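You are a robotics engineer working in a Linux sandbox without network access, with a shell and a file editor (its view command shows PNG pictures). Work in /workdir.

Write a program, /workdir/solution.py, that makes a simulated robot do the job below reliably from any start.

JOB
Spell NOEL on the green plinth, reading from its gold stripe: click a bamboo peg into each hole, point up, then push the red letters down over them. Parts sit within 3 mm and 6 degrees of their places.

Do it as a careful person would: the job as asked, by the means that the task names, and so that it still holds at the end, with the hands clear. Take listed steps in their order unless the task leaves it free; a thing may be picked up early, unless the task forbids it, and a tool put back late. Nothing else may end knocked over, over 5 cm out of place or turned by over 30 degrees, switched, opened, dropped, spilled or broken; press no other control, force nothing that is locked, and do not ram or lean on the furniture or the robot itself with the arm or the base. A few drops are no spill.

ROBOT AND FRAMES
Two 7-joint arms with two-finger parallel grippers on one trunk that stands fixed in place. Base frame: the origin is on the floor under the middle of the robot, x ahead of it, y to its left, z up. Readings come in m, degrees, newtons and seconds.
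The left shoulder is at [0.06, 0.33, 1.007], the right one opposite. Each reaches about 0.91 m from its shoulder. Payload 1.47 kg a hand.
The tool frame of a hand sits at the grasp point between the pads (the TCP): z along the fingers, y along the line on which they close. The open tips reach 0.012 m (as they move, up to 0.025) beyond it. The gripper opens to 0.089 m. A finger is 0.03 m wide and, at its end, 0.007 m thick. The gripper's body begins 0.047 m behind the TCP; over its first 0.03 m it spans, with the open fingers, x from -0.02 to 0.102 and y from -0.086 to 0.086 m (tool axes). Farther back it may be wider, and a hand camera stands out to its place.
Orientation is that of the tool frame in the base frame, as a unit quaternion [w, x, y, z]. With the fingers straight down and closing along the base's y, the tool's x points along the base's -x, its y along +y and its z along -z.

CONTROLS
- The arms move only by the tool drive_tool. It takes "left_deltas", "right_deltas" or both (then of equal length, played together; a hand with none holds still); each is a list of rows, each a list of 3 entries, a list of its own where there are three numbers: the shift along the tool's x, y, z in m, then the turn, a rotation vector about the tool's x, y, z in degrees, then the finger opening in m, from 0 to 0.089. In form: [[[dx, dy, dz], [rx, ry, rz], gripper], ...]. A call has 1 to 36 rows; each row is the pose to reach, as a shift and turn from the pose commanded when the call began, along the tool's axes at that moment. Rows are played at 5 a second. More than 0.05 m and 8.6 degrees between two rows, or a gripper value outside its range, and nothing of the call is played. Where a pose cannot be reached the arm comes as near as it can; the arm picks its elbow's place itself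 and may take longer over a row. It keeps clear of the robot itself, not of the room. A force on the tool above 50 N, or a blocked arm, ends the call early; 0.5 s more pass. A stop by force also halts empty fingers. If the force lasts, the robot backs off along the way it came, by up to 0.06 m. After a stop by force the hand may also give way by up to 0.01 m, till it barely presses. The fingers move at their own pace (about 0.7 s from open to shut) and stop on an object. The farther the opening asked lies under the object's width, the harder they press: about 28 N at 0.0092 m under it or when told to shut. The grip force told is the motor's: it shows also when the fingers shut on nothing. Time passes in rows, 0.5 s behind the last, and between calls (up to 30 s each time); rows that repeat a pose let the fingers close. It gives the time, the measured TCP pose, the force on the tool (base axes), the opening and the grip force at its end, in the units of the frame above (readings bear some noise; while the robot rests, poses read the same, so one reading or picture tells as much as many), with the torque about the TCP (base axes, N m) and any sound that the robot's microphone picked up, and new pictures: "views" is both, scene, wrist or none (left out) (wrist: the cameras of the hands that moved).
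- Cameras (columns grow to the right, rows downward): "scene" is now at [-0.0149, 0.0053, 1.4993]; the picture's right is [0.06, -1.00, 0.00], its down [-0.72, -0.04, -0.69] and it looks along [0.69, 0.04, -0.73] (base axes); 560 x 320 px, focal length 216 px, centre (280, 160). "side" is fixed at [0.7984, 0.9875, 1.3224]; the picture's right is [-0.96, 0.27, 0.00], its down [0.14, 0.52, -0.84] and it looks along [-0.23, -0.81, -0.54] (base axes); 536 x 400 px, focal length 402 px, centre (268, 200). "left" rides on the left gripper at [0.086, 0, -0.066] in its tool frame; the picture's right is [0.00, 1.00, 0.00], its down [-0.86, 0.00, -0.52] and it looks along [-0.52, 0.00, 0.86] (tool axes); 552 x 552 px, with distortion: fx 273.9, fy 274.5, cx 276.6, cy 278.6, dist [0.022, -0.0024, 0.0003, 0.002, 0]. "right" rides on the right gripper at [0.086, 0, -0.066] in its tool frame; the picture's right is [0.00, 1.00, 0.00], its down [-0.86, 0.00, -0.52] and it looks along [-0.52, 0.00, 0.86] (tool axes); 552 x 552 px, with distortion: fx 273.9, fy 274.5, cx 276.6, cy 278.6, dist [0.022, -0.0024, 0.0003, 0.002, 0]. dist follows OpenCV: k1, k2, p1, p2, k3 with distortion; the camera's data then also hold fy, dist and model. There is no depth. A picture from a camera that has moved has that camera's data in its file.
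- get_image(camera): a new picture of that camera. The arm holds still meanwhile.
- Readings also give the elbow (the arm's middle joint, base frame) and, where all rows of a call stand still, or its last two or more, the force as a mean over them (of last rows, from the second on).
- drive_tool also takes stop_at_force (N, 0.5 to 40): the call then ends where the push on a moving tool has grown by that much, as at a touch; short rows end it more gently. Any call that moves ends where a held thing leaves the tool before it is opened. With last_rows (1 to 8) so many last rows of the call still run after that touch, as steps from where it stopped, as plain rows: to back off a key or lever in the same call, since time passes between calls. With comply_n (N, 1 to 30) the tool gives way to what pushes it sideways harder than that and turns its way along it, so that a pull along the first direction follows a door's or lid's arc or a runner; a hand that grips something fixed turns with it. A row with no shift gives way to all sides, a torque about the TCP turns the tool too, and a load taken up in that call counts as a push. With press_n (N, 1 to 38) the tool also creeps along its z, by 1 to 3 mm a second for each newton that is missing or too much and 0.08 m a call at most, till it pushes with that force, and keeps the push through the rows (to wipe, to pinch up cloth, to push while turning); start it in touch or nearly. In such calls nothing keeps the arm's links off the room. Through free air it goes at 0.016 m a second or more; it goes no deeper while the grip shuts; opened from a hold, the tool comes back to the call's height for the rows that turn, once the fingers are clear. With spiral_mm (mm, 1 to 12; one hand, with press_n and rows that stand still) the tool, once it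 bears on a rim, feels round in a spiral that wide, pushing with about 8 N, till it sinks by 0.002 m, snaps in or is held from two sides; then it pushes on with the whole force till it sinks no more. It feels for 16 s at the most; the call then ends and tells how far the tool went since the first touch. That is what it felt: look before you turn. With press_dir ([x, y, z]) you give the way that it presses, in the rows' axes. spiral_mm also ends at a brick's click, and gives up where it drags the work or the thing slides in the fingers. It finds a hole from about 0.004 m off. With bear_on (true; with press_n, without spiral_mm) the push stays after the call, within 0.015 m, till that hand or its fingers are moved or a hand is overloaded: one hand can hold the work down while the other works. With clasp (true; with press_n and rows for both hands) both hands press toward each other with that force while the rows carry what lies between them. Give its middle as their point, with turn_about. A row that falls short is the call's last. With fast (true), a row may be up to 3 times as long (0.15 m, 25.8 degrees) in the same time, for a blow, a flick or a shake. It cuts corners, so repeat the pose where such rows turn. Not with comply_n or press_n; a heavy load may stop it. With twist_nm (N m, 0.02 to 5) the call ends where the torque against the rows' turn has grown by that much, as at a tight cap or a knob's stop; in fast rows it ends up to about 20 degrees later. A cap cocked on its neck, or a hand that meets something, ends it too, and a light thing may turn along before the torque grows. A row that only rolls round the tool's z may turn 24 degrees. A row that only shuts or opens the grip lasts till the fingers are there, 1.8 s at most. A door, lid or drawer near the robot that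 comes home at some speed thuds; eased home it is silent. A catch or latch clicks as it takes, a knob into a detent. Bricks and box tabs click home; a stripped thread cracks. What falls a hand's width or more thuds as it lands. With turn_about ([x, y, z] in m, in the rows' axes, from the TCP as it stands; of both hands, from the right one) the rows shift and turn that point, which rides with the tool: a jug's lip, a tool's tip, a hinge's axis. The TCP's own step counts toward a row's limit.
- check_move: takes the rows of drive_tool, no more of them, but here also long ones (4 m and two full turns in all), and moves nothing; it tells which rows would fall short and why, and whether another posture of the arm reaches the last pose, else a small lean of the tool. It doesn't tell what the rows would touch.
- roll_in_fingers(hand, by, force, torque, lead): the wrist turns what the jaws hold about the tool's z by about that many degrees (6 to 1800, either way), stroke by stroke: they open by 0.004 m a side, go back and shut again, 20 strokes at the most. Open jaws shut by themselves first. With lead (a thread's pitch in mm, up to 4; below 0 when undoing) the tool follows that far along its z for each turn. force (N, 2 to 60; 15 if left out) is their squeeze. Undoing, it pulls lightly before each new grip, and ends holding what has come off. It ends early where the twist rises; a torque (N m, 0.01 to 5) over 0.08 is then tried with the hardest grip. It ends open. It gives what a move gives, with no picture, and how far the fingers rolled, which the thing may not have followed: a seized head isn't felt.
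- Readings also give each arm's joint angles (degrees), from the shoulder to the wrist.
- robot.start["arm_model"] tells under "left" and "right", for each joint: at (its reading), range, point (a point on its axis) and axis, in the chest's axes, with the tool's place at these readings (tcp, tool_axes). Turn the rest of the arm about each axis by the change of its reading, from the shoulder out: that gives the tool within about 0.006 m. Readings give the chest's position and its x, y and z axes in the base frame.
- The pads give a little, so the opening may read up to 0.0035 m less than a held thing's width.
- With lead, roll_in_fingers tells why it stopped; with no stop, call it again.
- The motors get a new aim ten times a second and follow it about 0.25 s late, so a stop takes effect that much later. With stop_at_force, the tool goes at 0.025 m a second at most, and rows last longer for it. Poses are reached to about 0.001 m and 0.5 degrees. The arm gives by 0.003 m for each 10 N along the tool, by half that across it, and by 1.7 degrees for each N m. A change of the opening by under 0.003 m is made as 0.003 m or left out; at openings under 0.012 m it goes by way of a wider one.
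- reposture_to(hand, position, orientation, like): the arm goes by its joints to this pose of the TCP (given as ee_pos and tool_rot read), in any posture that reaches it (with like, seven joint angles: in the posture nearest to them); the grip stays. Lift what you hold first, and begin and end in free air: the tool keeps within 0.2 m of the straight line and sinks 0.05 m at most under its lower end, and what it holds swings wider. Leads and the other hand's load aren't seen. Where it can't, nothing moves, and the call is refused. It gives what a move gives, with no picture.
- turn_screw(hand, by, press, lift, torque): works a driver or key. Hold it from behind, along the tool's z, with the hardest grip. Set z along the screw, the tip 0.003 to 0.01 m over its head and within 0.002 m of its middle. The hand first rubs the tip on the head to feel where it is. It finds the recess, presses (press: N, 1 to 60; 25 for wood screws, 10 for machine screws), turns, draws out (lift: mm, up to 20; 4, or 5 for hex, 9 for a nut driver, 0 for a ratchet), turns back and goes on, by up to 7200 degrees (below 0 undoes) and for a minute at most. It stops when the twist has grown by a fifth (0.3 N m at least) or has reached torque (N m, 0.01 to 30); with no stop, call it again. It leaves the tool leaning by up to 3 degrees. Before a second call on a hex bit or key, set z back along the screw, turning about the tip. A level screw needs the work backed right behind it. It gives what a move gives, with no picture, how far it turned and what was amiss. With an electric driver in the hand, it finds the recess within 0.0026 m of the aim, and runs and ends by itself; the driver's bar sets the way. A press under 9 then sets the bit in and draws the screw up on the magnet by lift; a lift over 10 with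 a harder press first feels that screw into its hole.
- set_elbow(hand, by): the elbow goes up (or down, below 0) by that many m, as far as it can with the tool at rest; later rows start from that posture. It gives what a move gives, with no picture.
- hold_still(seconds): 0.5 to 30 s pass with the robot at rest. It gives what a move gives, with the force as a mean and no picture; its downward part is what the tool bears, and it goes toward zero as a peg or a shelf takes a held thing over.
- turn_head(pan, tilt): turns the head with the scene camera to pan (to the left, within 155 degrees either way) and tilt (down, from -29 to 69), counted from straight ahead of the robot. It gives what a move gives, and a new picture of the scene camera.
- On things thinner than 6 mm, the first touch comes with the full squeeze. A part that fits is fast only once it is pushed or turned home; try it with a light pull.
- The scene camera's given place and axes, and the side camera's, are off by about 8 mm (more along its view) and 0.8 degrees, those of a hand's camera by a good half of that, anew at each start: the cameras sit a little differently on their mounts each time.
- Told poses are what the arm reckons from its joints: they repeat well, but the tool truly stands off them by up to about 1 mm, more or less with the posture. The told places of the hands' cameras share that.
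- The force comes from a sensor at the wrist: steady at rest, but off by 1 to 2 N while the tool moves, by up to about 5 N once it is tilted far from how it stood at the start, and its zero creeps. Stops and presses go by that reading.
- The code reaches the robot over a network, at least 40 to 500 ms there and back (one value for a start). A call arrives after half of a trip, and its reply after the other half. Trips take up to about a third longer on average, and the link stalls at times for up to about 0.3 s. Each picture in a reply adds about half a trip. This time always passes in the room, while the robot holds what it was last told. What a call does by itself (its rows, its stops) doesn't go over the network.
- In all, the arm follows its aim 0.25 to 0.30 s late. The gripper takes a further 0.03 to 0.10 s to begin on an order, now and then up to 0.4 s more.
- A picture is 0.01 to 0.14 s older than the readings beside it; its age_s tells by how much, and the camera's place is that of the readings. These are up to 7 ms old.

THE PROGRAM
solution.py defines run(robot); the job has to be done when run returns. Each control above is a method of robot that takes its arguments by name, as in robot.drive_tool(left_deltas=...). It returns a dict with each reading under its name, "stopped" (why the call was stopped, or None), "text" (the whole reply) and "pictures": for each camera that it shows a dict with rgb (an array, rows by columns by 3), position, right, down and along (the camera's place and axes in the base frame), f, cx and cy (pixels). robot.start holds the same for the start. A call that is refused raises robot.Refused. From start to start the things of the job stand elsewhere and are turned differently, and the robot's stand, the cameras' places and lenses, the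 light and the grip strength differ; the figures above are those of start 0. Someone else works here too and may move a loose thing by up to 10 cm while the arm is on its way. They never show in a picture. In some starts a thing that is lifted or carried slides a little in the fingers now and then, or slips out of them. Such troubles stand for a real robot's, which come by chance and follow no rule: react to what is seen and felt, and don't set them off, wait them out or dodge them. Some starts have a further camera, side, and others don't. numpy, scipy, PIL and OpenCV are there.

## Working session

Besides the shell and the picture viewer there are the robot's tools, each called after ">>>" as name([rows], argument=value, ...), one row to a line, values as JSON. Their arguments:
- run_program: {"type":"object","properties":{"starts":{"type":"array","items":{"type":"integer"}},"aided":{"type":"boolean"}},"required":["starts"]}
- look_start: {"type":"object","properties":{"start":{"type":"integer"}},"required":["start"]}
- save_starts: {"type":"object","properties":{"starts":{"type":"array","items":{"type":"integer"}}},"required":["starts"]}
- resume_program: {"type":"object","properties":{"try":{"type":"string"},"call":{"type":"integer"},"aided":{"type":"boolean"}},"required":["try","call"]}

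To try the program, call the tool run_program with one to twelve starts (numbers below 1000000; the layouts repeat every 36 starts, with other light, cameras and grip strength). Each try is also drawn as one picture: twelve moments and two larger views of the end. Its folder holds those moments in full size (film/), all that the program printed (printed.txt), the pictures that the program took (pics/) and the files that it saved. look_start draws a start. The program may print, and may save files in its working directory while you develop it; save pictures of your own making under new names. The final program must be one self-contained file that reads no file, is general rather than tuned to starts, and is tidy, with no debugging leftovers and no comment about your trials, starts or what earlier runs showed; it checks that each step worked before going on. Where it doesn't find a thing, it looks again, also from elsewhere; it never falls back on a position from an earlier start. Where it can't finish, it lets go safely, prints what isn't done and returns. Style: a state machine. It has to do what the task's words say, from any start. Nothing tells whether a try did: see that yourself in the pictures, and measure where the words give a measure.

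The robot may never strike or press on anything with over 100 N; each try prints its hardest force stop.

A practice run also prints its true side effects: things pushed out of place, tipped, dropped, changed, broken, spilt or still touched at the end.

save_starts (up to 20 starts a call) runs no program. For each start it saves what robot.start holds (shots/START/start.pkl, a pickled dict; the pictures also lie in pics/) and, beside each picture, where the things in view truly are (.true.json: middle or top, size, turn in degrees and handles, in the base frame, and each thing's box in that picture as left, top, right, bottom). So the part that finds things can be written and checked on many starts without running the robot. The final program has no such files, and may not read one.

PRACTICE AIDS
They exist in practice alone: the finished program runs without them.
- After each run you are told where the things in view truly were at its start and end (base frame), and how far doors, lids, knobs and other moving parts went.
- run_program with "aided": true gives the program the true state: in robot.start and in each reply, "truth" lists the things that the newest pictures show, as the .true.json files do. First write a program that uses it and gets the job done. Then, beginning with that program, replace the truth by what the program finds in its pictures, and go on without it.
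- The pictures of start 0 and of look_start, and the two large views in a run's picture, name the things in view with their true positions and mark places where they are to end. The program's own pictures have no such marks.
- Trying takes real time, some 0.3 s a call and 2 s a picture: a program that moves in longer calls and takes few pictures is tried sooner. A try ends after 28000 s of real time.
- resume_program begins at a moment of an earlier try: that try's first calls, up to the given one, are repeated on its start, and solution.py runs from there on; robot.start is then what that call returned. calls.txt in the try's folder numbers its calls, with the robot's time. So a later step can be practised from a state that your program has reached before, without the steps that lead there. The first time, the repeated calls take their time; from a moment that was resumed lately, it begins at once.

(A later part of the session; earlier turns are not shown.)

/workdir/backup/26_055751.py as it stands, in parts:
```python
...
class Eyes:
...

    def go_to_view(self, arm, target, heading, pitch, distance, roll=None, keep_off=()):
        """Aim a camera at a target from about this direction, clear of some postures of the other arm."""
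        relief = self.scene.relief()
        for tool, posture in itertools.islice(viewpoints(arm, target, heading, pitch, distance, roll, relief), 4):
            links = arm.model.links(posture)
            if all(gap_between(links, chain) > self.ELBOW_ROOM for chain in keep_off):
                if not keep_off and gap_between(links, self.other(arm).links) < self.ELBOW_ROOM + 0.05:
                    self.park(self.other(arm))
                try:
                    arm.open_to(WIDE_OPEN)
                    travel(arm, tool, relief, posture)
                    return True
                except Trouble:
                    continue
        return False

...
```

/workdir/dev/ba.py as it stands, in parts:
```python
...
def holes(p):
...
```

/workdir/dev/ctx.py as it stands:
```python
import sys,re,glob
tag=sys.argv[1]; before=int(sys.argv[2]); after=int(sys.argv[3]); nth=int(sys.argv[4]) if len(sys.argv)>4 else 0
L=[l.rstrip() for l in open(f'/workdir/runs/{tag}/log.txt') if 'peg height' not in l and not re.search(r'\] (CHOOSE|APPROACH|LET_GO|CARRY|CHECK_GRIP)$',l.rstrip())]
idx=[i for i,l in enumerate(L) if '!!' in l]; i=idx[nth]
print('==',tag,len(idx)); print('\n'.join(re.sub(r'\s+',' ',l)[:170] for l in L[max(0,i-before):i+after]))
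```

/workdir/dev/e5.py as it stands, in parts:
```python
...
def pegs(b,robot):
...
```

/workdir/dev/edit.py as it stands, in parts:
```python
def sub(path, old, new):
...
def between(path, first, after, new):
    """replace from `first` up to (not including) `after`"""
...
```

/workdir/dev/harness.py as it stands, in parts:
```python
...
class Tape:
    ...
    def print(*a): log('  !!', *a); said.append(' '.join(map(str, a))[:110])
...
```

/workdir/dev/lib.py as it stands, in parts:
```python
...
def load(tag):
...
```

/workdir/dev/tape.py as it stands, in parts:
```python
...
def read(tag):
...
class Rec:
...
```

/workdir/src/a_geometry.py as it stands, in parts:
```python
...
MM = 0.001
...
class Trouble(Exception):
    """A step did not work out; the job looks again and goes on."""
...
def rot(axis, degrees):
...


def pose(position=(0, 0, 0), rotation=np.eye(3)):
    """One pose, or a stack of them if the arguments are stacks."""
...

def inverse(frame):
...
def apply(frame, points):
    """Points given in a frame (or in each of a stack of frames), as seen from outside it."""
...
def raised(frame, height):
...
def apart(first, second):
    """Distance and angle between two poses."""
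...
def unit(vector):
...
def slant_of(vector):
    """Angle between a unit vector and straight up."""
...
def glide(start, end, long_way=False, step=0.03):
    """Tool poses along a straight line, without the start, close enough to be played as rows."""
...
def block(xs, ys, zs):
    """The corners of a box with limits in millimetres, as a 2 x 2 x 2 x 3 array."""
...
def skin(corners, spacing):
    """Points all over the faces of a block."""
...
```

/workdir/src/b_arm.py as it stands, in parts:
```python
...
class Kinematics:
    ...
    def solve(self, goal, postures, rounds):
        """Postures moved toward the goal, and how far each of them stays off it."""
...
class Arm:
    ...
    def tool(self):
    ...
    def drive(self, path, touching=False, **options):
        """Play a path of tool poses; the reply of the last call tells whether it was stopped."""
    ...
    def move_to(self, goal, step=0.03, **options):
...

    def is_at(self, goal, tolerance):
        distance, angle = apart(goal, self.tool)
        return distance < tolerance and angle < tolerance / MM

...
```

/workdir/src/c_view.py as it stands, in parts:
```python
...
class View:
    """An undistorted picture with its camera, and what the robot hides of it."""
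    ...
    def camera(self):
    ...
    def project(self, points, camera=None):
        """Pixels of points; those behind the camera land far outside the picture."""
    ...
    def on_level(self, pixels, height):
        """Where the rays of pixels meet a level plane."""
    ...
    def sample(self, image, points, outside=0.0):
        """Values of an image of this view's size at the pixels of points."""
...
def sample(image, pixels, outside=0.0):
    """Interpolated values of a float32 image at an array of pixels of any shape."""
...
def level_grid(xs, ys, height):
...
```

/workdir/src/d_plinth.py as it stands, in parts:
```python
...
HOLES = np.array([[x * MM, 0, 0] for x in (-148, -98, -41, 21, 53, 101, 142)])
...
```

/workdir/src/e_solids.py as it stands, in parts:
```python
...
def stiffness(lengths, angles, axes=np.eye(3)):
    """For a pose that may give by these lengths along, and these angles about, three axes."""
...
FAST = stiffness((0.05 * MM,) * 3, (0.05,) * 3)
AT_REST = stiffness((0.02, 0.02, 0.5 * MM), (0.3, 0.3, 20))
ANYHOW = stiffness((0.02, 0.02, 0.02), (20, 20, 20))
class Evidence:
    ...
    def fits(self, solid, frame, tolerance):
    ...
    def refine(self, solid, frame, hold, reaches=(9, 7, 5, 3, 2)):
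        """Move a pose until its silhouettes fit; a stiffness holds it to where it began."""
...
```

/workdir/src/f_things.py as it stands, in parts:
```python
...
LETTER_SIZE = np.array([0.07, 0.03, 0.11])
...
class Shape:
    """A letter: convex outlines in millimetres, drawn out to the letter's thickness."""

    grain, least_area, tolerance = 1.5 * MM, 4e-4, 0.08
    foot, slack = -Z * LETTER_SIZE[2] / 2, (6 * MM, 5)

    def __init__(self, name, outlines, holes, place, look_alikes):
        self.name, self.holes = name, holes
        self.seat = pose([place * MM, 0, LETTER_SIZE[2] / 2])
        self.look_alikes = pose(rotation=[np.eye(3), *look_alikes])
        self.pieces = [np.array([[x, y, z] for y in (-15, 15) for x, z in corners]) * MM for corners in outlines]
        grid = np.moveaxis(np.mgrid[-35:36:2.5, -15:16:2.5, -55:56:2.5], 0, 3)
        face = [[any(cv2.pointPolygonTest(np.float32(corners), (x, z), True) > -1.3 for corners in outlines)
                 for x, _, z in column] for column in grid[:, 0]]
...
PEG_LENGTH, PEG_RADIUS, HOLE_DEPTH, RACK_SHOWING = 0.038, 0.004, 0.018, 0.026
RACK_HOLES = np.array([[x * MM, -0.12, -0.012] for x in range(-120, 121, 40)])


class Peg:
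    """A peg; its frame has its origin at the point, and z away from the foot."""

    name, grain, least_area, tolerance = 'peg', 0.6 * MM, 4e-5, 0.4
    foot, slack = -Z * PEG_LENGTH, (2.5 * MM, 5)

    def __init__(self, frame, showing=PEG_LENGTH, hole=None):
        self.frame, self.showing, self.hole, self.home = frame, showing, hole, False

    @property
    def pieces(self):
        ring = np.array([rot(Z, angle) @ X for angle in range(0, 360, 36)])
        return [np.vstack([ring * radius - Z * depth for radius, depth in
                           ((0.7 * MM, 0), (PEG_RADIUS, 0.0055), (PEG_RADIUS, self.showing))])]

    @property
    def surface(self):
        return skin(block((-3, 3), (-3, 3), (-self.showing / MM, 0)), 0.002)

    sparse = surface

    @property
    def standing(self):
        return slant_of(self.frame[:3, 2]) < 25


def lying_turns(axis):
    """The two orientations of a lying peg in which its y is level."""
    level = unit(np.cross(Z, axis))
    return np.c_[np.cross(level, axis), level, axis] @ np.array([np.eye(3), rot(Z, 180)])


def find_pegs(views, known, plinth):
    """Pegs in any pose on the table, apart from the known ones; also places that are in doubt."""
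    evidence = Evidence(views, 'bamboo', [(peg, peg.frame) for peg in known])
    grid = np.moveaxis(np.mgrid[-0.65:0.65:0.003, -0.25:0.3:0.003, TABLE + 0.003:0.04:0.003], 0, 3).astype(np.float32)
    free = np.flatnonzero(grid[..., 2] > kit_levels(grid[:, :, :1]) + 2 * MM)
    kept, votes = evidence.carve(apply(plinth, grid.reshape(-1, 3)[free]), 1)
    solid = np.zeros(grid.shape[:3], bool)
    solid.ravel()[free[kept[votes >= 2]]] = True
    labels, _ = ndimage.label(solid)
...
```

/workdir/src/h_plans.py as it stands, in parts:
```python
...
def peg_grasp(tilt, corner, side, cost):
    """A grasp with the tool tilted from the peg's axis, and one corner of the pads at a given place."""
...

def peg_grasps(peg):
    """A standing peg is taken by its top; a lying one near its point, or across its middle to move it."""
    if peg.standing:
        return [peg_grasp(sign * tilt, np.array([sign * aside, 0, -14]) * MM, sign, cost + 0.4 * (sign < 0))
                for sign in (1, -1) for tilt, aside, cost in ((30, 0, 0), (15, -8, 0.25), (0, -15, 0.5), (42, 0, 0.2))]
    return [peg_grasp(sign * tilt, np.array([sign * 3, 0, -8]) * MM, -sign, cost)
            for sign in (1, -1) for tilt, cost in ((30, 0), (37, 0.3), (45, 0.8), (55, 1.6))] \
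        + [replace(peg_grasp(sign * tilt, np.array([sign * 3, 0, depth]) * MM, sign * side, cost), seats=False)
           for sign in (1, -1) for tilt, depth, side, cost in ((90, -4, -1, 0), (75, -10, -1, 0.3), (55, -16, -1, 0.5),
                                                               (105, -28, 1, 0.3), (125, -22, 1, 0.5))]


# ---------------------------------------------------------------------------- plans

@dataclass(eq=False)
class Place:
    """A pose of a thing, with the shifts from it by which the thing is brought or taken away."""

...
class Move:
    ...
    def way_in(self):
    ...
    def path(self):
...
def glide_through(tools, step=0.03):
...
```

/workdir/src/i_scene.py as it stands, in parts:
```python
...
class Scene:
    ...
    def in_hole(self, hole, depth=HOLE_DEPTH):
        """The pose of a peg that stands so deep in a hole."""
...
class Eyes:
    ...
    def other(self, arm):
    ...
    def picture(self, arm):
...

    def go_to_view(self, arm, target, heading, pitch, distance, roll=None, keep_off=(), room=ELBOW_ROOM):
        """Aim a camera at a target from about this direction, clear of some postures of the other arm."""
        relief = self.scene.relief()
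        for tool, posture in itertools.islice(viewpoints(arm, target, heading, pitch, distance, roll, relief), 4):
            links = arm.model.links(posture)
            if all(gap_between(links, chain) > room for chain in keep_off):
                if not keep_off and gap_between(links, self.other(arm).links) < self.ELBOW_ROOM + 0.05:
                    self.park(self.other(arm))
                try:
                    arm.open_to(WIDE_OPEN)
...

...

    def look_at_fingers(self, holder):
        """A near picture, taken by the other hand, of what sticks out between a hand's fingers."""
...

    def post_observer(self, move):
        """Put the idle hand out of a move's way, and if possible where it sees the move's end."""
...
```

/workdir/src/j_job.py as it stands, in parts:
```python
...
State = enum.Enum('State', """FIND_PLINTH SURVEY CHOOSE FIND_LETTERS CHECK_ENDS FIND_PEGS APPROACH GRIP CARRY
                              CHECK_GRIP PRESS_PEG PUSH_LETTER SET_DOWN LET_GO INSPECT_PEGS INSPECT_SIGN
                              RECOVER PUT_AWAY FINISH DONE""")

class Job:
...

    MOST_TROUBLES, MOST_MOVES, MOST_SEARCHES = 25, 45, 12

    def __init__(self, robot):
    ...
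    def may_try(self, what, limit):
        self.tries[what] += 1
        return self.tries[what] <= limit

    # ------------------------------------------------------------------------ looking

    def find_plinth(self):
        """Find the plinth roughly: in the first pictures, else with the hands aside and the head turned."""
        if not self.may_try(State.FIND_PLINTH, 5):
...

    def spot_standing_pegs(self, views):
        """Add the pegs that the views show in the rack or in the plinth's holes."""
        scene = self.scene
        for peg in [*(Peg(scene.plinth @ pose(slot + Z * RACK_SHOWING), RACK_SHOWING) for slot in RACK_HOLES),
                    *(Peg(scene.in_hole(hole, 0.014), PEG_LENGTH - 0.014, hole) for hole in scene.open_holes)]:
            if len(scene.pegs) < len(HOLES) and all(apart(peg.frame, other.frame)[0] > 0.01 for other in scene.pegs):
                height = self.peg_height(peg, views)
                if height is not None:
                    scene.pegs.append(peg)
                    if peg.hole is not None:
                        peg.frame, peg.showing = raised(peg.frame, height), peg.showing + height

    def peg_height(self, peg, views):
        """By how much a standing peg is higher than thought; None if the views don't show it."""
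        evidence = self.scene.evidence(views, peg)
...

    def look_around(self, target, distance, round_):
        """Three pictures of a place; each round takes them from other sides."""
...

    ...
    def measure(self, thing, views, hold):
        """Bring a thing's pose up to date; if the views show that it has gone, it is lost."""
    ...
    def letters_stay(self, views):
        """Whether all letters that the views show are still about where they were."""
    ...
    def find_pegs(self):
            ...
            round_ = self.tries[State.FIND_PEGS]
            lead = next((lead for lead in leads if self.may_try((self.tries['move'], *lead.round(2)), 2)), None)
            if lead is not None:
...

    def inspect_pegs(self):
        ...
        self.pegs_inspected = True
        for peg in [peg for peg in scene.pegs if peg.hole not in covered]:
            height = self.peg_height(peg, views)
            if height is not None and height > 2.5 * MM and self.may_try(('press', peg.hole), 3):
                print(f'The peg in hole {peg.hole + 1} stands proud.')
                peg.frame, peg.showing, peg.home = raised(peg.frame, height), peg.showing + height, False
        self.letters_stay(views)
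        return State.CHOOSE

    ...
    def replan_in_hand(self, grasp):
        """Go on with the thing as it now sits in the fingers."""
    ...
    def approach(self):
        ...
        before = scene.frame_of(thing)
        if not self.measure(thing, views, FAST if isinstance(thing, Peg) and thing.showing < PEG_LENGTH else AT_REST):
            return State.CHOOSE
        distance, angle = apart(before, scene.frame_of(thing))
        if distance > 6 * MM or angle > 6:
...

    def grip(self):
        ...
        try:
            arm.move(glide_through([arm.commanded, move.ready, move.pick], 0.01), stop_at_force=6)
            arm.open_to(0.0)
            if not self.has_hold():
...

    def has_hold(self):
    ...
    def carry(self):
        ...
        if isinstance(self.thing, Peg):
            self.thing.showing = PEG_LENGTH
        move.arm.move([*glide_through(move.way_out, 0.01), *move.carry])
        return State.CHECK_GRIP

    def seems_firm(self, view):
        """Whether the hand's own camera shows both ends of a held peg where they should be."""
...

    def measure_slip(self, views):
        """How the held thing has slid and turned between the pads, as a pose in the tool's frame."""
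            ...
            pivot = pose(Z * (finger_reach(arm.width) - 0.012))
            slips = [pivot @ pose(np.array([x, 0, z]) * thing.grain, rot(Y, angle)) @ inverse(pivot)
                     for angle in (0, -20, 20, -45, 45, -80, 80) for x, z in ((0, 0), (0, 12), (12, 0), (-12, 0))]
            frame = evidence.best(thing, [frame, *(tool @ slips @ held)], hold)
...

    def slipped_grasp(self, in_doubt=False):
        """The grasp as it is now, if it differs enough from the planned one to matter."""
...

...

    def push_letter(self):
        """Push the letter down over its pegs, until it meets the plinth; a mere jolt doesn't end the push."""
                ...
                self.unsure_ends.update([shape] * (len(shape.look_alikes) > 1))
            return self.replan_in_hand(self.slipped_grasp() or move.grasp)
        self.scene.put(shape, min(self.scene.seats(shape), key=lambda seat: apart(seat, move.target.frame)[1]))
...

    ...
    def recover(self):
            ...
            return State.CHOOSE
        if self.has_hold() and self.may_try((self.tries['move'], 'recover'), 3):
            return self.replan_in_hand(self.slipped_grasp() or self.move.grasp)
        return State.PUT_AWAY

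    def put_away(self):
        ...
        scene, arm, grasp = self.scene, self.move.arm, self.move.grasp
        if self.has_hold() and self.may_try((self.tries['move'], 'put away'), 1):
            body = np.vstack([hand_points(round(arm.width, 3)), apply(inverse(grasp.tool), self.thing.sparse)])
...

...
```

```bash
cd /workdir && cat > dev/t22.py <<'EOF'
from tape import *
for d in sorted(glob.glob('runs/01[456]_*')):
    tag=os.path.basename(d)
    if not os.path.exists(d+'/tape.pkl'): continue
    T=read(tag)
    for n,(name,args,r) in enumerate(T):
        if isinstance(r,dict) and 'left the tool' in str(r.get('stopped')):
            side='left' if 'left_deltas' in args else 'right'; p=next(x[2] for x in T[n-1::-1] if isinstance(x[2],dict) and side+'_grip_width' in x[2])
            print(tag,n,[k for k in args if 'deltas' not in k],len(args[side+'_deltas']),'dt %.1f'%(r['time_s']-p['time_s']),'w',p[side+'_grip_width'],r[side+'_grip_width'],'f',p[side+'_grasp_force'],r[side+'_grasp_force'],'z',p[side+'_ee_pos'][2],r[side+'_ee_pos'][2],r.get('heard'),r['stopped'][:90])
EOF
cd dev && python3 t22.py; cd ..; python3 dev/ctx.py 016_start9 8 25 | cut -c1-170
```

```text
016_start9 125 [] 8 dt 1.8 w 0.0079 0.0 f 27.0 22.5 z 0.8051 0.8386 None stopped in row 7 (left hand): the held thing left the tool; the commanded pose is now the 
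== 016_start9 2
192s [113] PRESS_PEG
 [114] drive_tool {'stopped': 'row 16 (left hand): it sank and bears again, or is held from two sides; the com', 'rst touch': [-0.0008, -0.0001, -0.0077], 'heard': 'snap'
 off [-0.1, -0.8, -2.4] [0.0, -0.3, 0.6] w 7.9
 MOVE peg left 30/129 > 30/126 from [80.0, -120.0, 14.0] to [101.0, 0.0, 20.0] lean 0 rows 4
 measure peg misfit 0.0 err [0.7, 0.4, 0.6] tilt 0/0
205s [122] GRIP
 w 7.9
 [125] drive_tool {'stopped': 'row 7 (left hand): the held thing left the tool; the commanded pose is now the '}
 !! CARRY: the left hand did not get there (stopped in row 7 (left hand): the held thing left the tool; the commanded pose is now the measured one)
210s [125] RECOVER
210s [125] PUT_AWAY
210s [125] FIND_PEGS
234s [140] FIND_PEGS
260s [152] FIND_PEGS
 loose [-175.7, -26.1, -0.7] heading -112 err [-23.1, 34.1, -18.0] tilt 20/0
 MOVE peg right 15/75 > 15/81 from [120.0, -120.0, 14.0] to [142.0, 0.0, 20.0] lean 0 rows 4
 measure peg misfit 0.018 err [0.7, 0.4, 0.6] tilt 0/0
266s [157] GRIP
 w 7.9
 firm True [-0.2, 1.1] misfit 0.0 cam low nominal err [0.3, 0.3, 0.3] tilt 0/1
272s [161] PRESS_PEG
 [163] drive_tool {'stopped': 'row 15 (right hand): it sank and bears again, or is held from two sides; the co', 'rst touch': [0.0001, -0.0001, -0.0132], 'heard': 'snap'}
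 off [0.7, 0.2, -1.7] [0.8, 0.0, 1.3] w 7.9
 MOVE O left W 15/-97 > 15/-108 from [-217.9, 45.2, 30.9] to [-235.0, 10.0, 31.0] lean 0 rows 2
 measure O misfit 0.0 err [0.4, -1.6, 0.2] yaw -19/-19.0 tilt 0/0
298s [173] GRIP
 w 43.2
 slip foot [0.4, 0.7, -1.3] angle -1.4 fit err [-1.5, -2.1, 1.6] yaw -30/-30.0 tilt 1/0 nominal err [-1.2, -1.6, 3.0] yaw -30/-30.0 tilt 0/0
306s [178] SET_DOWN
 [179] drive_tool {'stopped': 'row 7 (left hand): the force on the tool changed by as much as was asked; the c'}
 off [-0.1, -0.3, 2.3] [0.2, -0.2, 0.9] w 41.9
 measure O misfit 0.0 err [0.8, -0.6, 0.5] yaw -31/-30.0 tilt 0/0
 after [-195.0, 12.2, -24.1] err [0.8, -0.6, 0.5] yaw -31/-30.0 tilt 0/0 False
```

```bash
cd /workdir && cat > dev/loc.py <<'EOF'
def best_match(view, image, origin, axes, pattern, reach):
    """Slide a pattern over a plane through an origin; the best place for it, and how well it fits there."""
    step, (rows, columns) = PATTERN_STEP, np.array(pattern.shape) // 2 + np.rint(np.array(reach) / PATTERN_STEP).astype(int)
    grid = origin + step * np.moveaxis(np.mgrid[-rows:rows + 1, -columns:columns + 1], 0, 2) @ axes
    scores = cv2.matchTemplate(view.sample(image, grid), cv2.GaussianBlur(pattern.astype(np.float32), (0, 0), 2), cv2.TM_CCOEFF_NORMED)
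    return grid[tuple(np.unravel_index(scores.argmax(), scores.shape) + np.array(pattern.shape) // 2)], scores.max()

PATTERN_STEP = 0.2 * MM
ALONG, ACROSS = np.mgrid[-30:31, -32:33] * PATTERN_STEP

def find_hole(view, near):
    green = view.rgb[..., 1]
    usual = np.median(view.sample(green, near + level_grid(*[np.arange(-12, 13) * MM] * 2, 0.0)))
    return best_match(view, np.minimum(green, 0.8 * usual), near, np.array([X, Y]), np.hypot(ALONG, ACROSS) > 4.4 * MM, (0.007, 0.007))

def find_end(view, frame, pointed):
    end = apply(frame, -Z * PEG_LENGTH)
    sight = unit(end - view.camera[:3, 3])
    across = unit(np.cross(sight, frame[:3, 2]))
    along = np.cross(sight, across)
    cos, sin = abs(sight @ frame[:3, 2]), -along @ frame[:3, 2]
    depths = np.arange(0, 20, 0.2) * MM
    radii = np.interp(depths, *([(0, 0.0055), (0.7 * MM, PEG_RADIUS)] if pointed else [(0, 0.001), (3.3 * MM, PEG_RADIUS)]))
    pattern = (np.hypot((ALONG[..., None] + depths * sin) / max(cos, 0.1), ACROSS[..., None]) < radii).any(-1)
    return best_match(view, view.rgb @ np.float32([2, -1, -1]), end, np.array([along, across]), pattern, (0.012, 0.003))
EOF
cat > dev/t21.py <<'EOF'
from tape import *
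exec(open('/workdir/dev/loc.py').read())
import pickle
if not os.path.exists('/tmp/t21.pkl'):
  D=[]
  for s in (0,1,2,3,5,8,9,10,12,14,21,31):
    tag=f'016_start{s}'; R=Rec(tag); T=R.T; rd=dict(T[0][2]); seen=set()
    for n,(name,args,r) in enumerate(T):
        if name=='drive_tool' and 'press_n' in args:
            side='left' if 'left_deltas' in args else 'right'; ai=side=='right'
            ks=[k for k in R.V if n-4<=k<n and R.V[k].carrier.side==side]
            if not ks: continue
            v=R.V[ks[-1]]; tool=v.tools[ai]
            if v.widths[ai]>.012: continue
            H=apply(R.P,HOLES); pg=min((t for t in v.truth if t['name']=='bamboo peg'),key=lambda t:np.linalg.norm(np.array(t['centre'])-apply(tool,Z*.03)))
            h=np.linalg.norm(H-pg['centre'],axis=1).argmin()
            pl=next((t for t in v.truth if t['name']=='sign plinth'),None); TP=R.TP.copy()
            if pl: TP[:2,3]=pl['centre'][:2]
            e=np.array(pg['centre'])-apply(TP,HOLES[h])-Z*.031
            went=np.array(r.get(f'the {side} tool went since the first touch',[0,0,0]))
            D.append(dict(s=s,n=n,h=h,first=h not in seen,tool=tool,e=e,tilt=pg['tilt'],H=H[h],went=went,snap=bool(r.get('heard')),v={k:getattr(v,k) for k in('rgb','focal','centre','shape','camera')})); seen.add(h)
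  pickle.dump(D,open('/tmp/t21.pkl','wb'))
rows=[]
for d in pickle.load(open('/tmp/t21.pkl','rb')):
    v=View.__new__(View); v.__dict__.update(d['v']); v.told=d['v']['camera']; v.carrier=None; tool=d['tool']; H=d['H']; ax=unit(tool[:3,0]*[1,1,0]); ay=tool[:3,1]
    hole,hs=find_hole(v,H); fr=pose(H+Z*.05); (f,fs),(p,ps)=find_end(v,fr,False),find_end(v,fr,True)
    foot=v.on_level(v.project(f[None]),H[2]+.012)[0]; m=foot-hole; e=d['e']; w=d['went']
    rows.append([d['s'],d['first'],d['snap'],slant_of(-tool[:3,2])*(1 if tool[2,0]<0 else -1),d['tilt'],e[2]*1e3,e@ax*1e3,e@ay*1e3,m@ax*1e3,m@ay*1e3,-w@ax*1e3,-w@ay*1e3,hs*10,fs*10,ps*10])
A=np.array(rows); np.set_printoptions(precision=1,suppress=True,linewidth=200,threshold=10000); print('s first snap tool pegtilt z | true x y | seen x y | -went x y | scores')
g=(A[:,1]==1)&(A[:,4]<=3)&(A[:,3]>-1)&(np.abs(A[:,5])<1.5)
print(A[~g]); B=A[g]; print(len(B),'scores',B[:,12:].min(0),np.median(B[:,12:],0),(B[:,13]-B[:,14]).min())
for t in (0,15,30,42):
    C=B[np.abs(B[:,3]-t)<5]; print(t,len(C),'seen-true',(C[:,8:10]-C[:,6:8]).mean(0).round(2).tolist(),(C[:,8:10]-C[:,6:8]).std(0).round(2).tolist(),'true sd',C[:,6:8].std(0).round(2).tolist()); C=C[C[:,2]==1]
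    if len(C): print('   seen-went',(C[:,8:10]-C[:,10:12]).mean(0).round(2).tolist(),(C[:,8:10]-C[:,10:12]).std(0).round(2).tolist(),'went sd',C[:,10:12].std(0).round(2).tolist())
print(B[B[:,2]==0])
EOF
cd dev && time python3 t21.py
```

```text
s first snap tool pegtilt z | true x y | seen x y | -went x y | scores
[[  0.    1.    0.   19.9   5.   -3.   -0.9  -0.5   1.4  -0.1  -4.3   0.6   9.6   9.9   9.6]
 [  0.    0.    0.   20.5  12.   -3.    0.5  -0.9   1.   -1.2  -3.    1.7   9.6   9.9   9.6]
 [  0.    0.    0.   17.9  15.   -4.    3.1   0.6   3.3   0.2  -0.5   0.    9.6   9.7   9.5]
 [  0.    0.    0.   15.  177.    8.   14.8  -0.4   3.8   0.2   4.    1.2   9.5   9.3   9.7]
 [  1.    1.    0.  -29.9   0.   -1.   -0.5   0.9  -1.2   0.   -4.4  -0.4   5.1   9.4   9.4]
 [  1.    0.    0.  -34.7   5.   -3.   -0.9  -0.5  11.4  -0.4  -0.8   0.1   5.    8.3   8.5]
 [  1.    1.    0.   10.8   4.   -3.   -1.9   0.5   1.4   0.8  -3.5   0.6   9.6   9.8   9.6]
 [  2.    1.    1.   15.    0.   -2.    0.3   1.    1.8   0.5   0.    1.3   9.5   9.8   9.6]
 [  3.    1.    0.   10.6   4.   -4.   -2.7   0.7   2.5   0.8   0.4   1.4   9.4   9.8   9.6]
 [  3.    0.    0.   28.8 176.   -4.   -0.3  -1.    3.8  -0.1  -0.4  -6.8   9.3   9.2   9.7]
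 [  3.    1.    0.   -3.1   3.    1.    7.1  -2.8   6.3  -1.8   2.8  -3.4   5.7   9.5   9.7]
 [  3.    0.    0.  -12.5   7.    1.    5.6  -2.9   6.7  -6.8   1.3  -4.3   5.3   9.2   9.3]
 [  3.    0.    0.  -22.3   7.    0.    5.6  -2.9   1.1   5.7   3.2  10.4   3.1   8.7   8.8]
 [  3.    0.    0.  -22.1   1.    2.    5.7  -0.    2.2  -4.4   7.5  -1.5   3.8   7.8   8.1]
 [ 10.    1.    1.   10.2   5.   -3.   -1.    0.3   2.8   1.1  -1.4   0.1   9.7   9.8   9.7]
 [ 12.    1.    1.   12.5   3.   -3.    0.   -0.    3.1   1.1  -1.3  -0.1   9.4   9.7   9.6]
 [ 12.    1.    1.   12.3   3.   -3.   -1.4  -0.4   1.9   0.5  -1.9   1.    9.5   9.8   9.6]
 [ 12.    1.    0.   11.9   3.   -3.   -1.7   1.    1.5   1.3   3.5   1.6   9.4   9.8   9.6]
 [ 21.    0.    0.   25.5  27.    9.   11.3   0.1   2.3   0.4   2.7   0.4   9.2   9.2   8.7]
 [ 21.    1.    0.  -14.8   1.    0.    1.    0.3  -0.2   0.8  -0.4   0.3   7.5   9.5   9.3]
 [ 21.    1.    0.  -15.2   1.    0.    0.7   1.2  -0.5   1.1  -1.3  -0.    7.6   9.5   9.4]
 [ 31.    1.    1.   15.1   4.    1.    0.    1.   -1.6   0.3   0.1   1.5   9.2   9.8   9.6]]
65 scores [9.  8.3 8.8] [9.4 9.8 9.6] -1.0167512893676758
0 8 seen-true [0.16, -0.2] [0.35, 0.66] true sd [0.52, 0.52]
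   seen-went [0.43, -0.01] [0.42, 0.66] went sd [0.57, 0.37]
15 46 seen-true [0.06, 0.11] [0.55, 0.58] true sd [0.56, 0.62]
   seen-went [0.28, -0.14] [0.63, 0.68] went sd [0.51, 0.64]
30 10 seen-true [0.9, 0.46] [0.81, 0.52] true sd [0.55, 0.75]
   seen-went [0.63, 0.4] [1.04, 0.93] went sd [0.82, 0.9]
42 1 seen-true [-0.43, 0.4] [0.0, 0.0] true sd [0.0, 0.0]
[[ 0.   1.   0.  15.2  2.   0.  -0.9 -0.5 -1.  -1.   4.3  0.9  9.6  9.9  9.7]
 [ 1.   1.   0.  15.1  0.   0.   0.  -0.   0.2  0.5  0.4 -0.3  9.5  9.8  9.6]
 [ 1.   1.   0.  15.3  0.   1.   0.   0.  -0.5  0.2  0.5 -0.3  9.6  9.8  9.6]
 [ 1.   1.   0.  14.9  1.   0.   0.  -0.   0.5  0.4  0.8 -0.2  9.6  9.8  9.5]
 [ 1.   1.   0.  15.   2.   0.  -0.5 -1.9 -0.7 -1.1  0.5 -0.1  9.4  9.8  9.6]
 [ 2.   1.   0.  14.9  0.   0.   0.5  1.9  0.1  1.3  3.3  3.1  9.5  9.8  9.5]
 [ 3.   1.   0.  15.2  2.  -1.  -0.3 -1.   0.8 -1.1 -4.5 -1.8  9.3  9.8  9.6]
 [ 9.   1.   0.  14.9  2.   1.  -0.5  0.9 -1.4  1.1 -0.7  1.1  9.3  9.9  9.6]
 [10.   1.   0.  15.1  2.   0.  -0.4 -1.4 -1.5 -0.1  0.3 -1.6  9.4  9.8  9.7]
 [21.   1.   0.  42.1  1.   0.   0.9  0.5  0.4  0.9  1.7  2.2  9.   8.4  8.8]]
real	0m20.009s
user	0m24.027s
sys	0m3.834s
```

```bash
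cd /workdir && rm /tmp/t21.pkl && python3 - <<'EOF'
s=open('dev/t21.py').read()
s=s.replace("D.append(dict(s=s,","D.append(dict(by=v.carrier.board_yellow,s=s,").replace("v.carrier=None;","v.carrier=None; v.by=d['by'];")
s=s.replace("print(A[~g]);","print(A[A[:,4]>90]); print(A[(A[:,3]>25)&g]);").replace("print(B[B[:,2]==0])","")
open('dev/t21.py','w').write(s)
s=open('dev/loc.py').read()
s=s.replace("view.rgb @ np.float32([2, -1, -1])","np.clip(view.yellow, view.by + float(sys.argv[1]), view.by + float(sys.argv[2]))")
open('dev/loc.py','w').write(s)
EOF
cd dev && python3 t21.py 0.03 0.2; python3 t21.py -0.1 0.2 | tail -9
```

```text
s first snap tool pegtilt z | true x y | seen x y | -went x y | scores
[[  0.    0.    0.   15.  177.    8.   14.8  -0.4   3.8   0.2   4.    1.2   9.5   9.3   9.7]
 [  3.    0.    0.   28.8 176.   -4.   -0.3  -1.    2.9  -0.2  -0.4  -6.8   9.3   8.9   9.7]]
[[ 0.   1.   1.  29.9  1.   0.  -1.4  0.4 -2.2  1.3 -0.6  2.8  9.6  9.7  9.6]
 [ 1.   1.   1.  29.9  1.  -1.  -0.  -0.   1.7  1.4  1.  -0.2  9.5  9.9  9.5]
 [ 5.   1.   1.  30.   0.   0.  -1.  -0.  -0.4  0.7 -1.2  0.5  9.4  9.9  9.5]
 [ 5.   1.   1.  29.9  0.   0.  -0.   0.  -0.4  0.4 -1.3  0.9  9.3  9.8  9.6]
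 [12.   1.   1.  30.1  2.   0.   0.4 -1.4  0.1 -0.4  0.1 -0.4  9.3  9.9  9.4]
 [21.   1.   1.  30.   0.  -1.   0.4  1.4  1.3  1.5  0.6 -0.4  9.4  9.8  9.3]
 [21.   1.   1.  30.   0.   0.   0.  -0.  -0.3  0.4  0.5  0.   9.5  9.9  9.5]
 [21.   1.   1.  29.9  0.   0.  -0.3  1.  -0.5  1.3  1.2 -0.3  9.5  9.8  9.4]
 [21.   1.   1.  29.8  1.   0.   0.   1.  -0.2  1.   0.1  0.5  9.4  9.9  9.3]
 [21.   1.   0.  42.1  1.   0.   0.9  0.5 -1.4  0.7  1.7  2.2  9.   9.7  9.3]
 [31.   1.   1.  29.9  1.   0.   0.3  1.  -0.5  1.   0.6  0.3  9.3  9.9  9.5]]
65 scores [9.  9.4 9.3] [9.4 9.9 9.7] -0.3842287063598633
0 8 seen-true [-0.03, -0.13] [0.38, 0.8] true sd [0.52, 0.52]
   seen-went [0.24, 0.07] [0.36, 0.8] went sd [0.57, 0.37]
15 46 seen-true [-0.03, 0.17] [0.59, 0.6] true sd [0.56, 0.62]
   seen-went [0.18, -0.08] [0.63, 0.71] went sd [0.51, 0.64]
30 10 seen-true [0.02, 0.53] [0.77, 0.44] true sd [0.55, 0.75]
   seen-went [-0.25, 0.47] [0.99, 0.99] went sd [0.82, 0.9]
42 1 seen-true [-2.26, 0.18] [0.0, 0.0] true sd [0.0, 0.0]
 [31.   1.   1.  29.9  1.   0.   0.3  1.  -0.1  1.   0.6  0.3  9.3 10.   9.5]]
65 scores [9.  9.2 9.2] [9.4 9.9 9.6] -0.522852897644043
0 8 seen-true [0.38, -0.16] [0.44, 0.75] true sd [0.52, 0.52]
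   seen-went [0.64, 0.04] [0.26, 0.75] went sd [0.57, 0.37]
15 46 seen-true [0.29, 0.17] [0.58, 0.58] true sd [0.56, 0.62]
   seen-went [0.5, -0.09] [0.61, 0.69] went sd [0.51, 0.64]
30 10 seen-true [0.37, 0.5] [0.77, 0.43] true sd [0.55, 0.75]
   seen-went [0.1, 0.45] [0.94, 1.01] went sd [0.82, 0.9]
42 1 seen-true [-1.65, 0.39] [0.0, 0.0] true sd [0.0, 0.0]
```

```bash
cd /workdir && cat dev/edit.py build.sh && cat > dev/p.py <<'EOF'
from edit import *
F,H,I,J=('f_things','h_plans','i_scene','j_job')
between(F,'class Peg:','def lying_turns','''class Peg:
    """A peg; its frame has its origin at the point, and z away from the foot."""

    name, grain, least_area, tolerance, foot = 'peg', 0.6 * MM, 4e-5, 0.4, -Z * PEG_LENGTH

    def __init__(self, frame, rim=None, hole=None):
        self.frame, self.hole, self.home = frame, hole, False
        self.rim = rim                          # the level of the rack or plinth that it stands in
        self.ends_sure = rim is not None        # whether its point can't have been taken for its foot

    @property
    def showing(self):
        return PEG_LENGTH if self.rim is None else np.clip(self.frame[2, 3] - self.rim, 0.01, PEG_LENGTH)

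    @property
    def pieces(self):
        ring = np.array([rot(Z, angle) @ X for angle in range(0, 360, 36)])
        return [np.vstack([ring * radius - Z * depth for depth, radius in (*POINT, (self.showing, PEG_RADIUS))])]

    @property
    def surface(self):
        return skin(block((-3, 3), (-3, 3), (-self.showing / MM, 0)), 0.002)

    sparse = surface

    @property
    def standing(self):
        return slant_of(self.frame[:3, 2]) < 25


PATTERN_STEP = 0.2 * MM
ALONG, ACROSS = np.mgrid[-30:31, -32:33] * PATTERN_STEP


def best_match(view, image, origin, axes, pattern, reach):
    """Slide a pattern over a plane through an origin: the point where it fits best, and how well."""
    middle = np.array(pattern.shape) // 2
    rows, columns = middle + np.rint(np.array(reach) / PATTERN_STEP).astype(int)
    grid = origin + PATTERN_STEP * np.moveaxis(np.mgrid[-rows:rows + 1, -columns:columns + 1], 0, 2) @ axes
    scores = cv2.matchTemplate(view.sample(image, grid), cv2.GaussianBlur(np.float32(pattern), (0, 0), 2),
                               cv2.TM_CCOEFF_NORMED)
    return grid[tuple(middle + np.unravel_index(scores.argmax(), scores.shape))], scores.max()


def locate_hole(view, near):
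    """The middle of an open hole of the plinth, and how well it shows."""
    green = view.rgb[..., 1]
    usual = np.median(view.sample(green, near + level_grid(*[np.arange(-12, 13) * MM] * 2, 0.0)))
    return best_match(view, np.minimum(green, 0.8 * usual), near, np.array([X, Y]),
                      np.hypot(ALONG, ACROSS) > 4.4 * MM, (0.008, 0.008))


def locate_end(view, end, inward, outline, reach):
    """A peg's end of some outline, sought across the line of sight, and how well it shows."""
    sight = unit(end - view.camera[:3, 3])
    across = unit(np.cross(sight, inward))
    along = np.cross(sight, across)
    depths = np.arange(0, 0.02, PATTERN_STEP)
    radii = np.hypot((ALONG[..., None] - depths * (along @ inward)) / max(abs(sight @ inward), 0.1), ACROSS[..., None])
    image = np.clip(view.yellow - view.carrier.board_yellow, 0.03, 0.2)
    return best_match(view, image, end, np.array([along, across]),
                      (radii < np.interp(depths, *zip(*outline))).any(-1), (reach, 3 * MM))


''')
sub(F,'''RACK_HOLES = np.array([[x * MM, -0.12, -0.012] for x in range(-120, 121, 40)])
''','''RACK_HOLES = np.array([[x * MM, -0.12, -0.012] for x in range(-120, 121, 40)])
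POINT = ((0, 0.7 * MM), (5.5 * MM, PEG_RADIUS))        # the radii of a peg's ends, going inward
FOOT = ((0, 3.3 * MM), (MM, PEG_RADIUS))
''')
between(H,'def peg_grasps(peg):','# ---------------------------------------------------------------------------- plans','''def peg_grasps(peg):
    """A standing peg is taken by its top; a lying one near its point, or across its middle to move it.

    With a positive tilt the hand's camera sees the foot from the side.
    """
    if peg.standing:
        depth = 16 if peg.hole is None else 13
        return [peg_grasp(sign * tilt, np.array([sign * aside, 0, -depth]) * MM, sign, cost + 1.2 * (sign < 0))
                for sign in (1, -1) for tilt, aside, cost in ((30, 0, 0.1), (15, -7, 0), (0, -10, 0.6), (42, 0, 0.5))]
    return [peg_grasp(tilt, np.array([3.3, 0, -depth]) * MM, -1, cost)
            for tilt, depth, cost in ((30, 11.5, 0), (37, 10, 0.5), (45, 8.5, 1.5))] \\
        + [replace(peg_grasp(sign * tilt, np.array([sign * 3.3, 0, -depth]) * MM, sign * side, cost), seats=False)
           for sign in (1, -1) for tilt, depth, side, cost in ((90, 4, -1, 0), (75, 10, -1, 0.3), (55, 16, -1, 0.5),
                                                               (105, 28, 1, 0.3), (125, 22, 1, 0.5))]


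''')
sub('e_solids','''AT_REST = ''','''UPRIGHT = stiffness((2 * MM, 2 * MM, 6 * MM), (0.5,) * 3)
AT_REST = ''')
between(I,'    def look_at_fingers','    def post_observer','')
sub(I,'''keep_off=(), room=ELBOW_ROOM):''','''keep_off=()):''')
sub(I,'''> room for chain in keep_off''','''> self.ELBOW_ROOM for chain in keep_off''')
sub(J,'''CHECK_GRIP PRESS_PEG PUSH_LETTER SET_DOWN LET_GO INSPECT_PEGS INSPECT_SIGN
                              RECOVER PUT_AWAY FINISH DONE''','''CHECK_GRIP AIM_PEG ENTER_HOLE PRESS_PEG PUSH_LETTER SET_DOWN LET_GO
                              INSPECT_PEGS INSPECT_SIGN RECOVER PUT_AWAY FINISH DONE''')
between(J,'    def spot_standing_pegs','    def look_around','''    def spot_standing_pegs(self, views):
        """Add the pegs that the views show in the rack or in the plinth's holes."""
        scene = self.scene
        for peg in [*(Peg(pose(slot + Z * RACK_SHOWING), slot[2]) for slot in apply(scene.plinth, RACK_HOLES)),
                    *(Peg(scene.in_hole(hole, 0.01), scene.top, hole) for hole in scene.open_holes)]:
            if len(scene.pegs) < len(HOLES) and all(apart(peg.frame, other.frame)[0] > 0.01 for other in scene.pegs):
                evidence = scene.evidence(views, peg)
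                frame = evidence.refine(peg, peg.frame, UPRIGHT)
                if evidence.fits(peg, frame, 0.35):
                    scene.pegs.append(peg)
                    if peg.hole is not None:
                        peg.frame = frame

''')
between(J,'        for peg in [peg for peg in scene.pegs if peg.hole not in covered]:','        self.letters_stay(views)','''        for peg in [peg for peg in scene.pegs if peg.hole not in covered]:
            if self.measure(peg, views, UPRIGHT) and peg.showing > PEG_LENGTH - HOLE_DEPTH + 2.5 * MM:
                print(f'The peg in hole {peg.hole + 1} stands proud.')
                peg.home = not self.may_try(('proud', peg.hole), 2)
''')
sub(J,'''        if not self.measure(thing, views, FAST if isinstance(thing, Peg) and thing.showing < PEG_LENGTH else AT_REST):
            return State.CHOOSE
''','''        hold = AT_REST if isinstance(thing, Shape) or thing.rim is None else FAST
        if not self.measure(thing, views, hold):
            return State.CHOOSE
''')
sub(J,'''            arm.move(glide_through([arm.commanded, move.ready, move.pick], 0.01), stop_at_force=6)
''','''            if isinstance(self.thing, Peg) and not self.thing.standing:
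                arm.move(glide_through([arm.commanded, move.ready, raised(move.pick, 3 * MM)], 0.01), stop_at_force=6)
                arm.touch_down(raised(move.pick, -2 * MM), 2)
            else:
                arm.move(glide_through([arm.commanded, move.ready, move.pick], 0.01), stop_at_force=6)
''')
sub(J,'''            self.thing.showing = PEG_LENGTH
''','''            self.thing.rim = None
''')
between(J,'    def seems_firm','    def measure_slip','')
between(J,'    def slipped_grasp','    def push_letter','''    def present_grasp(self):
        """The grasp as it is now: the planned one, unless a letter has slid enough to matter."""
        arm, grasp, thing = self.move.arm, self.move.grasp, self.thing
        if not self.has_hold():
            raise Trouble(f'the {thing.name} has left the fingers')
        if isinstance(thing, Peg):
            return grasp
        tool = grasp.tool @ inverse(self.measure_slip([self.eyes.picture(each) for each in self.arms]))
        self.eyes.views = []
        moved = np.linalg.norm(apply(inverse(tool), thing.foot) - apply(inverse(grasp.tool), thing.foot))
        if moved < 6 * MM and apart(tool, grasp.tool)[1] < 5:
            return grasp
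        print(f'The {thing.name} has moved by {moved / MM:.0f} mm in the fingers.')
        return replace(grasp, tool=tool)

    def check_grip(self):
        """See how the thing sits in the fingers, and plan anew if it has slid."""
        move, grasp = self.move, self.present_grasp()
        if (grasp is not move.grasp or not move.arm.is_at(move.way_in[0], 6 * MM)) and self.may_repeat('replan', 5):
            return self.replan_in_hand(grasp)
        if move.target.hole is not None:
            return State.AIM_PEG
        return State.PUSH_LETTER if move.target.home else State.SET_DOWN

    def aim_peg(self):
        """See the peg's foot and its hole in one picture, and correct the grasp by what is amiss.

        Along the line of sight the picture tells nothing; there the foot's height does, once it has been felt.
        """
        move, arm, peg = self.move, self.move.arm, self.thing
        view, frame = self.eyes.picture(arm), arm.tool @ inverse(move.grasp.tool)
        self.eyes.views = []
        foot, hole = apply(frame, peg.foot), apply(self.scene.plinth, HOLES[move.target.hole])
        sight = unit(foot - view.camera[:3, 3])
        if slant_of(-sight) < 32:
            return State.ENTER_HOLE
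        (seen_foot, as_foot), (_, as_point) = (locate_end(view, foot, frame[:3, 2], end, 0.012) for end in (FOOT, POINT))
        seen_hole, as_hole = locate_hole(view, hole)
        if max(as_foot, as_point) < 0.85:
            print('The peg has slid far in the fingers.')
            return State.PUT_AWAY
        if not peg.ends_sure and as_point > as_foot + 0.01:
            print('The peg is held point down.')
            peg.ends_sure = True
            turned = pose(peg.foot, rot(Y, 180)) @ move.grasp.tool
            return self.replan_in_hand(replace(move.grasp, tool=turned, seats=False))
        amiss = seen_foot - foot - (seen_hole - hole) * (as_hole > 0.8)
        across = np.eye(3) - np.outer(sight, sight)
        spread = np.diag([9, 9, 0.25] if self.tries[self.tries['move'], 'enter'] else [1, 1, 1])
        shift = spread @ across @ np.linalg.solve(across @ spread @ across + 0.1 * np.eye(3), across @ amiss)
        swing = np.cross(shift, Z) @ arm.tool[:3, 1]
        swing = math.degrees((swing - np.clip(swing, -1.5 * MM, 1.5 * MM)) / 0.027)
        frame = pose(foot + shift, rot(arm.tool[:3, 1], swing)) @ pose(-foot) @ frame
        move.grasp = replace(move.grasp, tool=inverse(frame) @ arm.tool)
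        if abs(swing) > 4 and self.may_repeat('replan', 5):
            print(f'The peg has turned by {abs(swing):.0f} degrees in the fingers.')
            return self.replan_in_hand(move.grasp)
        return State.ENTER_HOLE

    def enter_hole(self):
        """Lower the peg gently; where it meets the plinth's top, aim again and try a little aside."""
        move, arm, peg, scene = self.move, self.move.arm, self.thing, self.scene
        misses = self.tries[self.tries['move'], 'enter']
        ahead, aside = self.FEELING[misses]
        sideways = arm.commanded[:3, 1]
        allowed = PEG_LENGTH + scene.top - move.target.frame[2, 3]
        rim = pose((ahead * np.cross(sideways, Z) + aside * sideways) * MM + allowed * Z) @ move.drop
        arm.move_to(raised(rim, 3 * MM), step=0.005)
        lag = (arm.commanded - arm.tool)[:3, 3] * [1, 1, 0]
        arm.commanded = arm.commanded @ pose()
        arm.touch_down(pose(lag - Z * min(allowed, 0.011)) @ rim, 3, lead_in=lag)
        depth = rim[2, 3] - arm.tool[2, 3]
        if depth > 3.5 * MM:
            peg.hole, peg.rim, peg.frame = move.target.hole, scene.top, scene.in_hole(move.target.hole, depth)
            return State.PRESS_PEG if move.target.home and depth > 8 * MM else State.LET_GO
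        if depth < 0 or not misses:
            move.grasp = replace(move.grasp, tool=raised(move.grasp.tool, -depth))
        arm.move_to(move.way_in[0], step=0.005)
        if self.may_repeat('enter', len(self.FEELING) - 1):
            return State.AIM_PEG
        print('The peg does not go into its hole.')
        return State.PUT_AWAY

    def press_peg(self):
        """Press a peg that stands in its hole until it clicks; if it slides in the fingers, it is gripped anew."""
        arm, peg = self.move.arm, self.thing
        reply = arm.drive([arm.commanded] * 16, press_n=20, spiral_mm=4, press_dir=(-arm.commanded[2, :3]).tolist())
        peg.home = 'snap' in str(reply.get('heard'))
        peg.frame = self.scene.in_hole(peg.hole, HOLE_DEPTH if peg.home else 0.014)
        if not peg.home and not self.may_try(('press', peg.hole), 4):
            print(f'The peg in hole {peg.hole + 1} does not click.')
            peg.home = True
        self.pegs_inspected = False
        return State.LET_GO

''')
sub(J,'''        arm.commanded = arm.commanded @ pose()
        arm.touch_down(pose(lag - Z * min(allowed, 0.011)) @ rim, 3, lead_in=lag)
''','''        arm.touch_down(pose(lag - Z * min(allowed, 0.011)) @ rim, 3)
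''')
sub('b_arm','''    def is_at(self''','''    def touch_down(self, goal, force):
        """Go slowly straight down to a goal, or until the push has grown by a force."""
        above = raised(goal, self.commanded[2, 3] - goal[2, 3])
        return self.drive([*glide(above, goal, step=1.2 * MM), goal], touching=True, stop_at_force=force)

    def is_at(self''')
sub(J,'''    MOST_TROUBLES, MOST_MOVES, MOST_SEARCHES = 25, 45, 12
''','''    MOST_TROUBLES, MOST_MOVES, MOST_SEARCHES = 25, 60, 12
    FEELING = [(0, 0), (0, 0), (1.2, 0), (-1.2, 0), (0.6, 1), (-0.6, -1), (-0.6, 1), (0.6, -1),    # mm ahead and aside
               (2.4, 0), (-2.4, 0), (1.8, 1), (-1.8, -1), (-1.8, 1), (1.8, -1), (3.6, 0), (-3.6, 0)]
''')
sub(J,'''        return self.tries[what] <= limit
''','''        return self.tries[what] <= limit

    def may_repeat(self, what, limit):
        """The same, counted anew for each move."""
        return self.may_try((self.tries['move'], what), limit)
''')
sub(J,"self.may_try((self.tries['move'], *lead.round(2)), 2)","self.may_repeat(tuple(lead.round(2)), 2)")
sub(J,"return self.replan_in_hand(self.slipped_grasp() or move.grasp)","return self.replan_in_hand(self.present_grasp())")
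sub(J,"""self.may_try((self.tries['move'], 'recover'), 3):
            return self.replan_in_hand(self.slipped_grasp() or self.move.grasp)""","""self.may_repeat('recover', 3):
            return self.replan_in_hand(self.present_grasp())""")
sub(J,"self.may_try((self.tries['move'], 'put away'), 1)","self.may_repeat('put away', 1)")
sub(F,"    foot, slack = -Z * LETTER_SIZE[2] / 2, (6 * MM, 5)\n","    foot = -Z * LETTER_SIZE[2] / 2\n")
sub(J,"np.array([x, 0, z]) * thing.grain","np.array([x, 0, z]) * MM")
sub(J,"((0, 0), (0, 12), (12, 0), (-12, 0))","((0, 0), (0, 18), (18, 0), (-18, 0))")
EOF
cd dev && python3 p.py; grep -n "showing\|slack" ../src/*.py
```

```text
def sub(path, old, new):
    path='/workdir/src/'+path if '/' not in path else path
    s=open(path).read()
    assert s.count(old)==1, (path, old, s.count(old))
    open(path,'w').write(s.replace(old,new))
def between(path, first, after, new):
    """replace from `first` up to (not including) `after`"""
    path='/workdir/src/'+path if '/' not in path else path
    s=open(path).read()
    assert s.count(first)==1, (first, s.count(first))
    i=s.index(first); j=s.index(after,i+len(first)) if after else len(s)
    open(path,'w').write(s[:i]+new+s[j:])
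#!/bin/bash
# usage: build.sh [dev]
cd /workdir; cat src/*.py > solution.py; [ "$1" = dev ] && cat dev/harness.py $2 >> solution.py
mkdir -p backup; cp solution.py backup/$(date +%d_%H%M%S).py; python -m py_compile solution.py && wc -l solution.py
../src/e_solids.py:121:    def carve(self, points, slack):
../src/e_solids.py:125:            seen = view.sample(cv2.dilate(image, disc(slack)), points[kept])
../src/f_things.py:11:    foot, slack = -Z * LETTER_SIZE[2] / 2, (6 * MM, 5)
../src/f_things.py:179:    foot, slack = -Z * PEG_LENGTH, (2.5 * MM, 5)
../src/f_things.py:181:    def __init__(self, frame, showing=PEG_LENGTH, hole=None):
../src/f_things.py:182:        self.frame, self.showing, self.hole, self.home = frame, showing, hole, False
../src/f_things.py:188:                           ((0.7 * MM, 0), (PEG_RADIUS, 0.0055), (PEG_RADIUS, self.showing))])]
../src/f_things.py:192:        return skin(block((-3, 3), (-3, 3), (-self.showing / MM, 0)), 0.002)
../src/j_job.py:94:                        peg.frame, peg.showing = raised(peg.frame, height), peg.showing + height
../src/j_job.py:222:                peg.frame, peg.showing, peg.home = raised(peg.frame, height), peg.showing + height, False
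../src/j_job.py:338:        if not self.measure(thing, views, FAST if isinstance(thing, Peg) and thing.showing < PEG_LENGTH else AT_REST):
../src/j_job.py:377:            self.thing.showing = PEG_LENGTH
../src/j_job.py:423:        if moved < thing.slack[0] and apart(tool, grasp.tool)[1] < thing.slack[1]:
../src/j_job.py:457:        peg.hole, peg.showing = move.target.hole, PEG_LENGTH - depthTraceback (most recent call last):
  File "/workdir/dev/p.py", line 3, in <module>
    between(F,'class Peg:','def lying_turns','''class Peg:
    ~~~~~~~^^^^^^^^^^^^^^^^^^^^^^^^^^^^^^^^^^^^^^^^^^^^^^^
        """A peg; its frame has its origin at the point, and z away from the foot."""
        ^^^^^^^^^^^^^^^^^^^^^^^^^^^^^^^^^^^^^^^^^^^^^^^^^^^^^^^^^^^^^^^^^^^^^^^^^^^^^
    ...<61 lines>...
    
    
    ''')
    ^^^^
  File "/workdir/dev/edit.py", line 9, in between
    s=open(path).read()
      ~~~~^^^^^^
FileNotFoundError: [Errno 2] No such file or directory: '/workdir/src/f_things'
```

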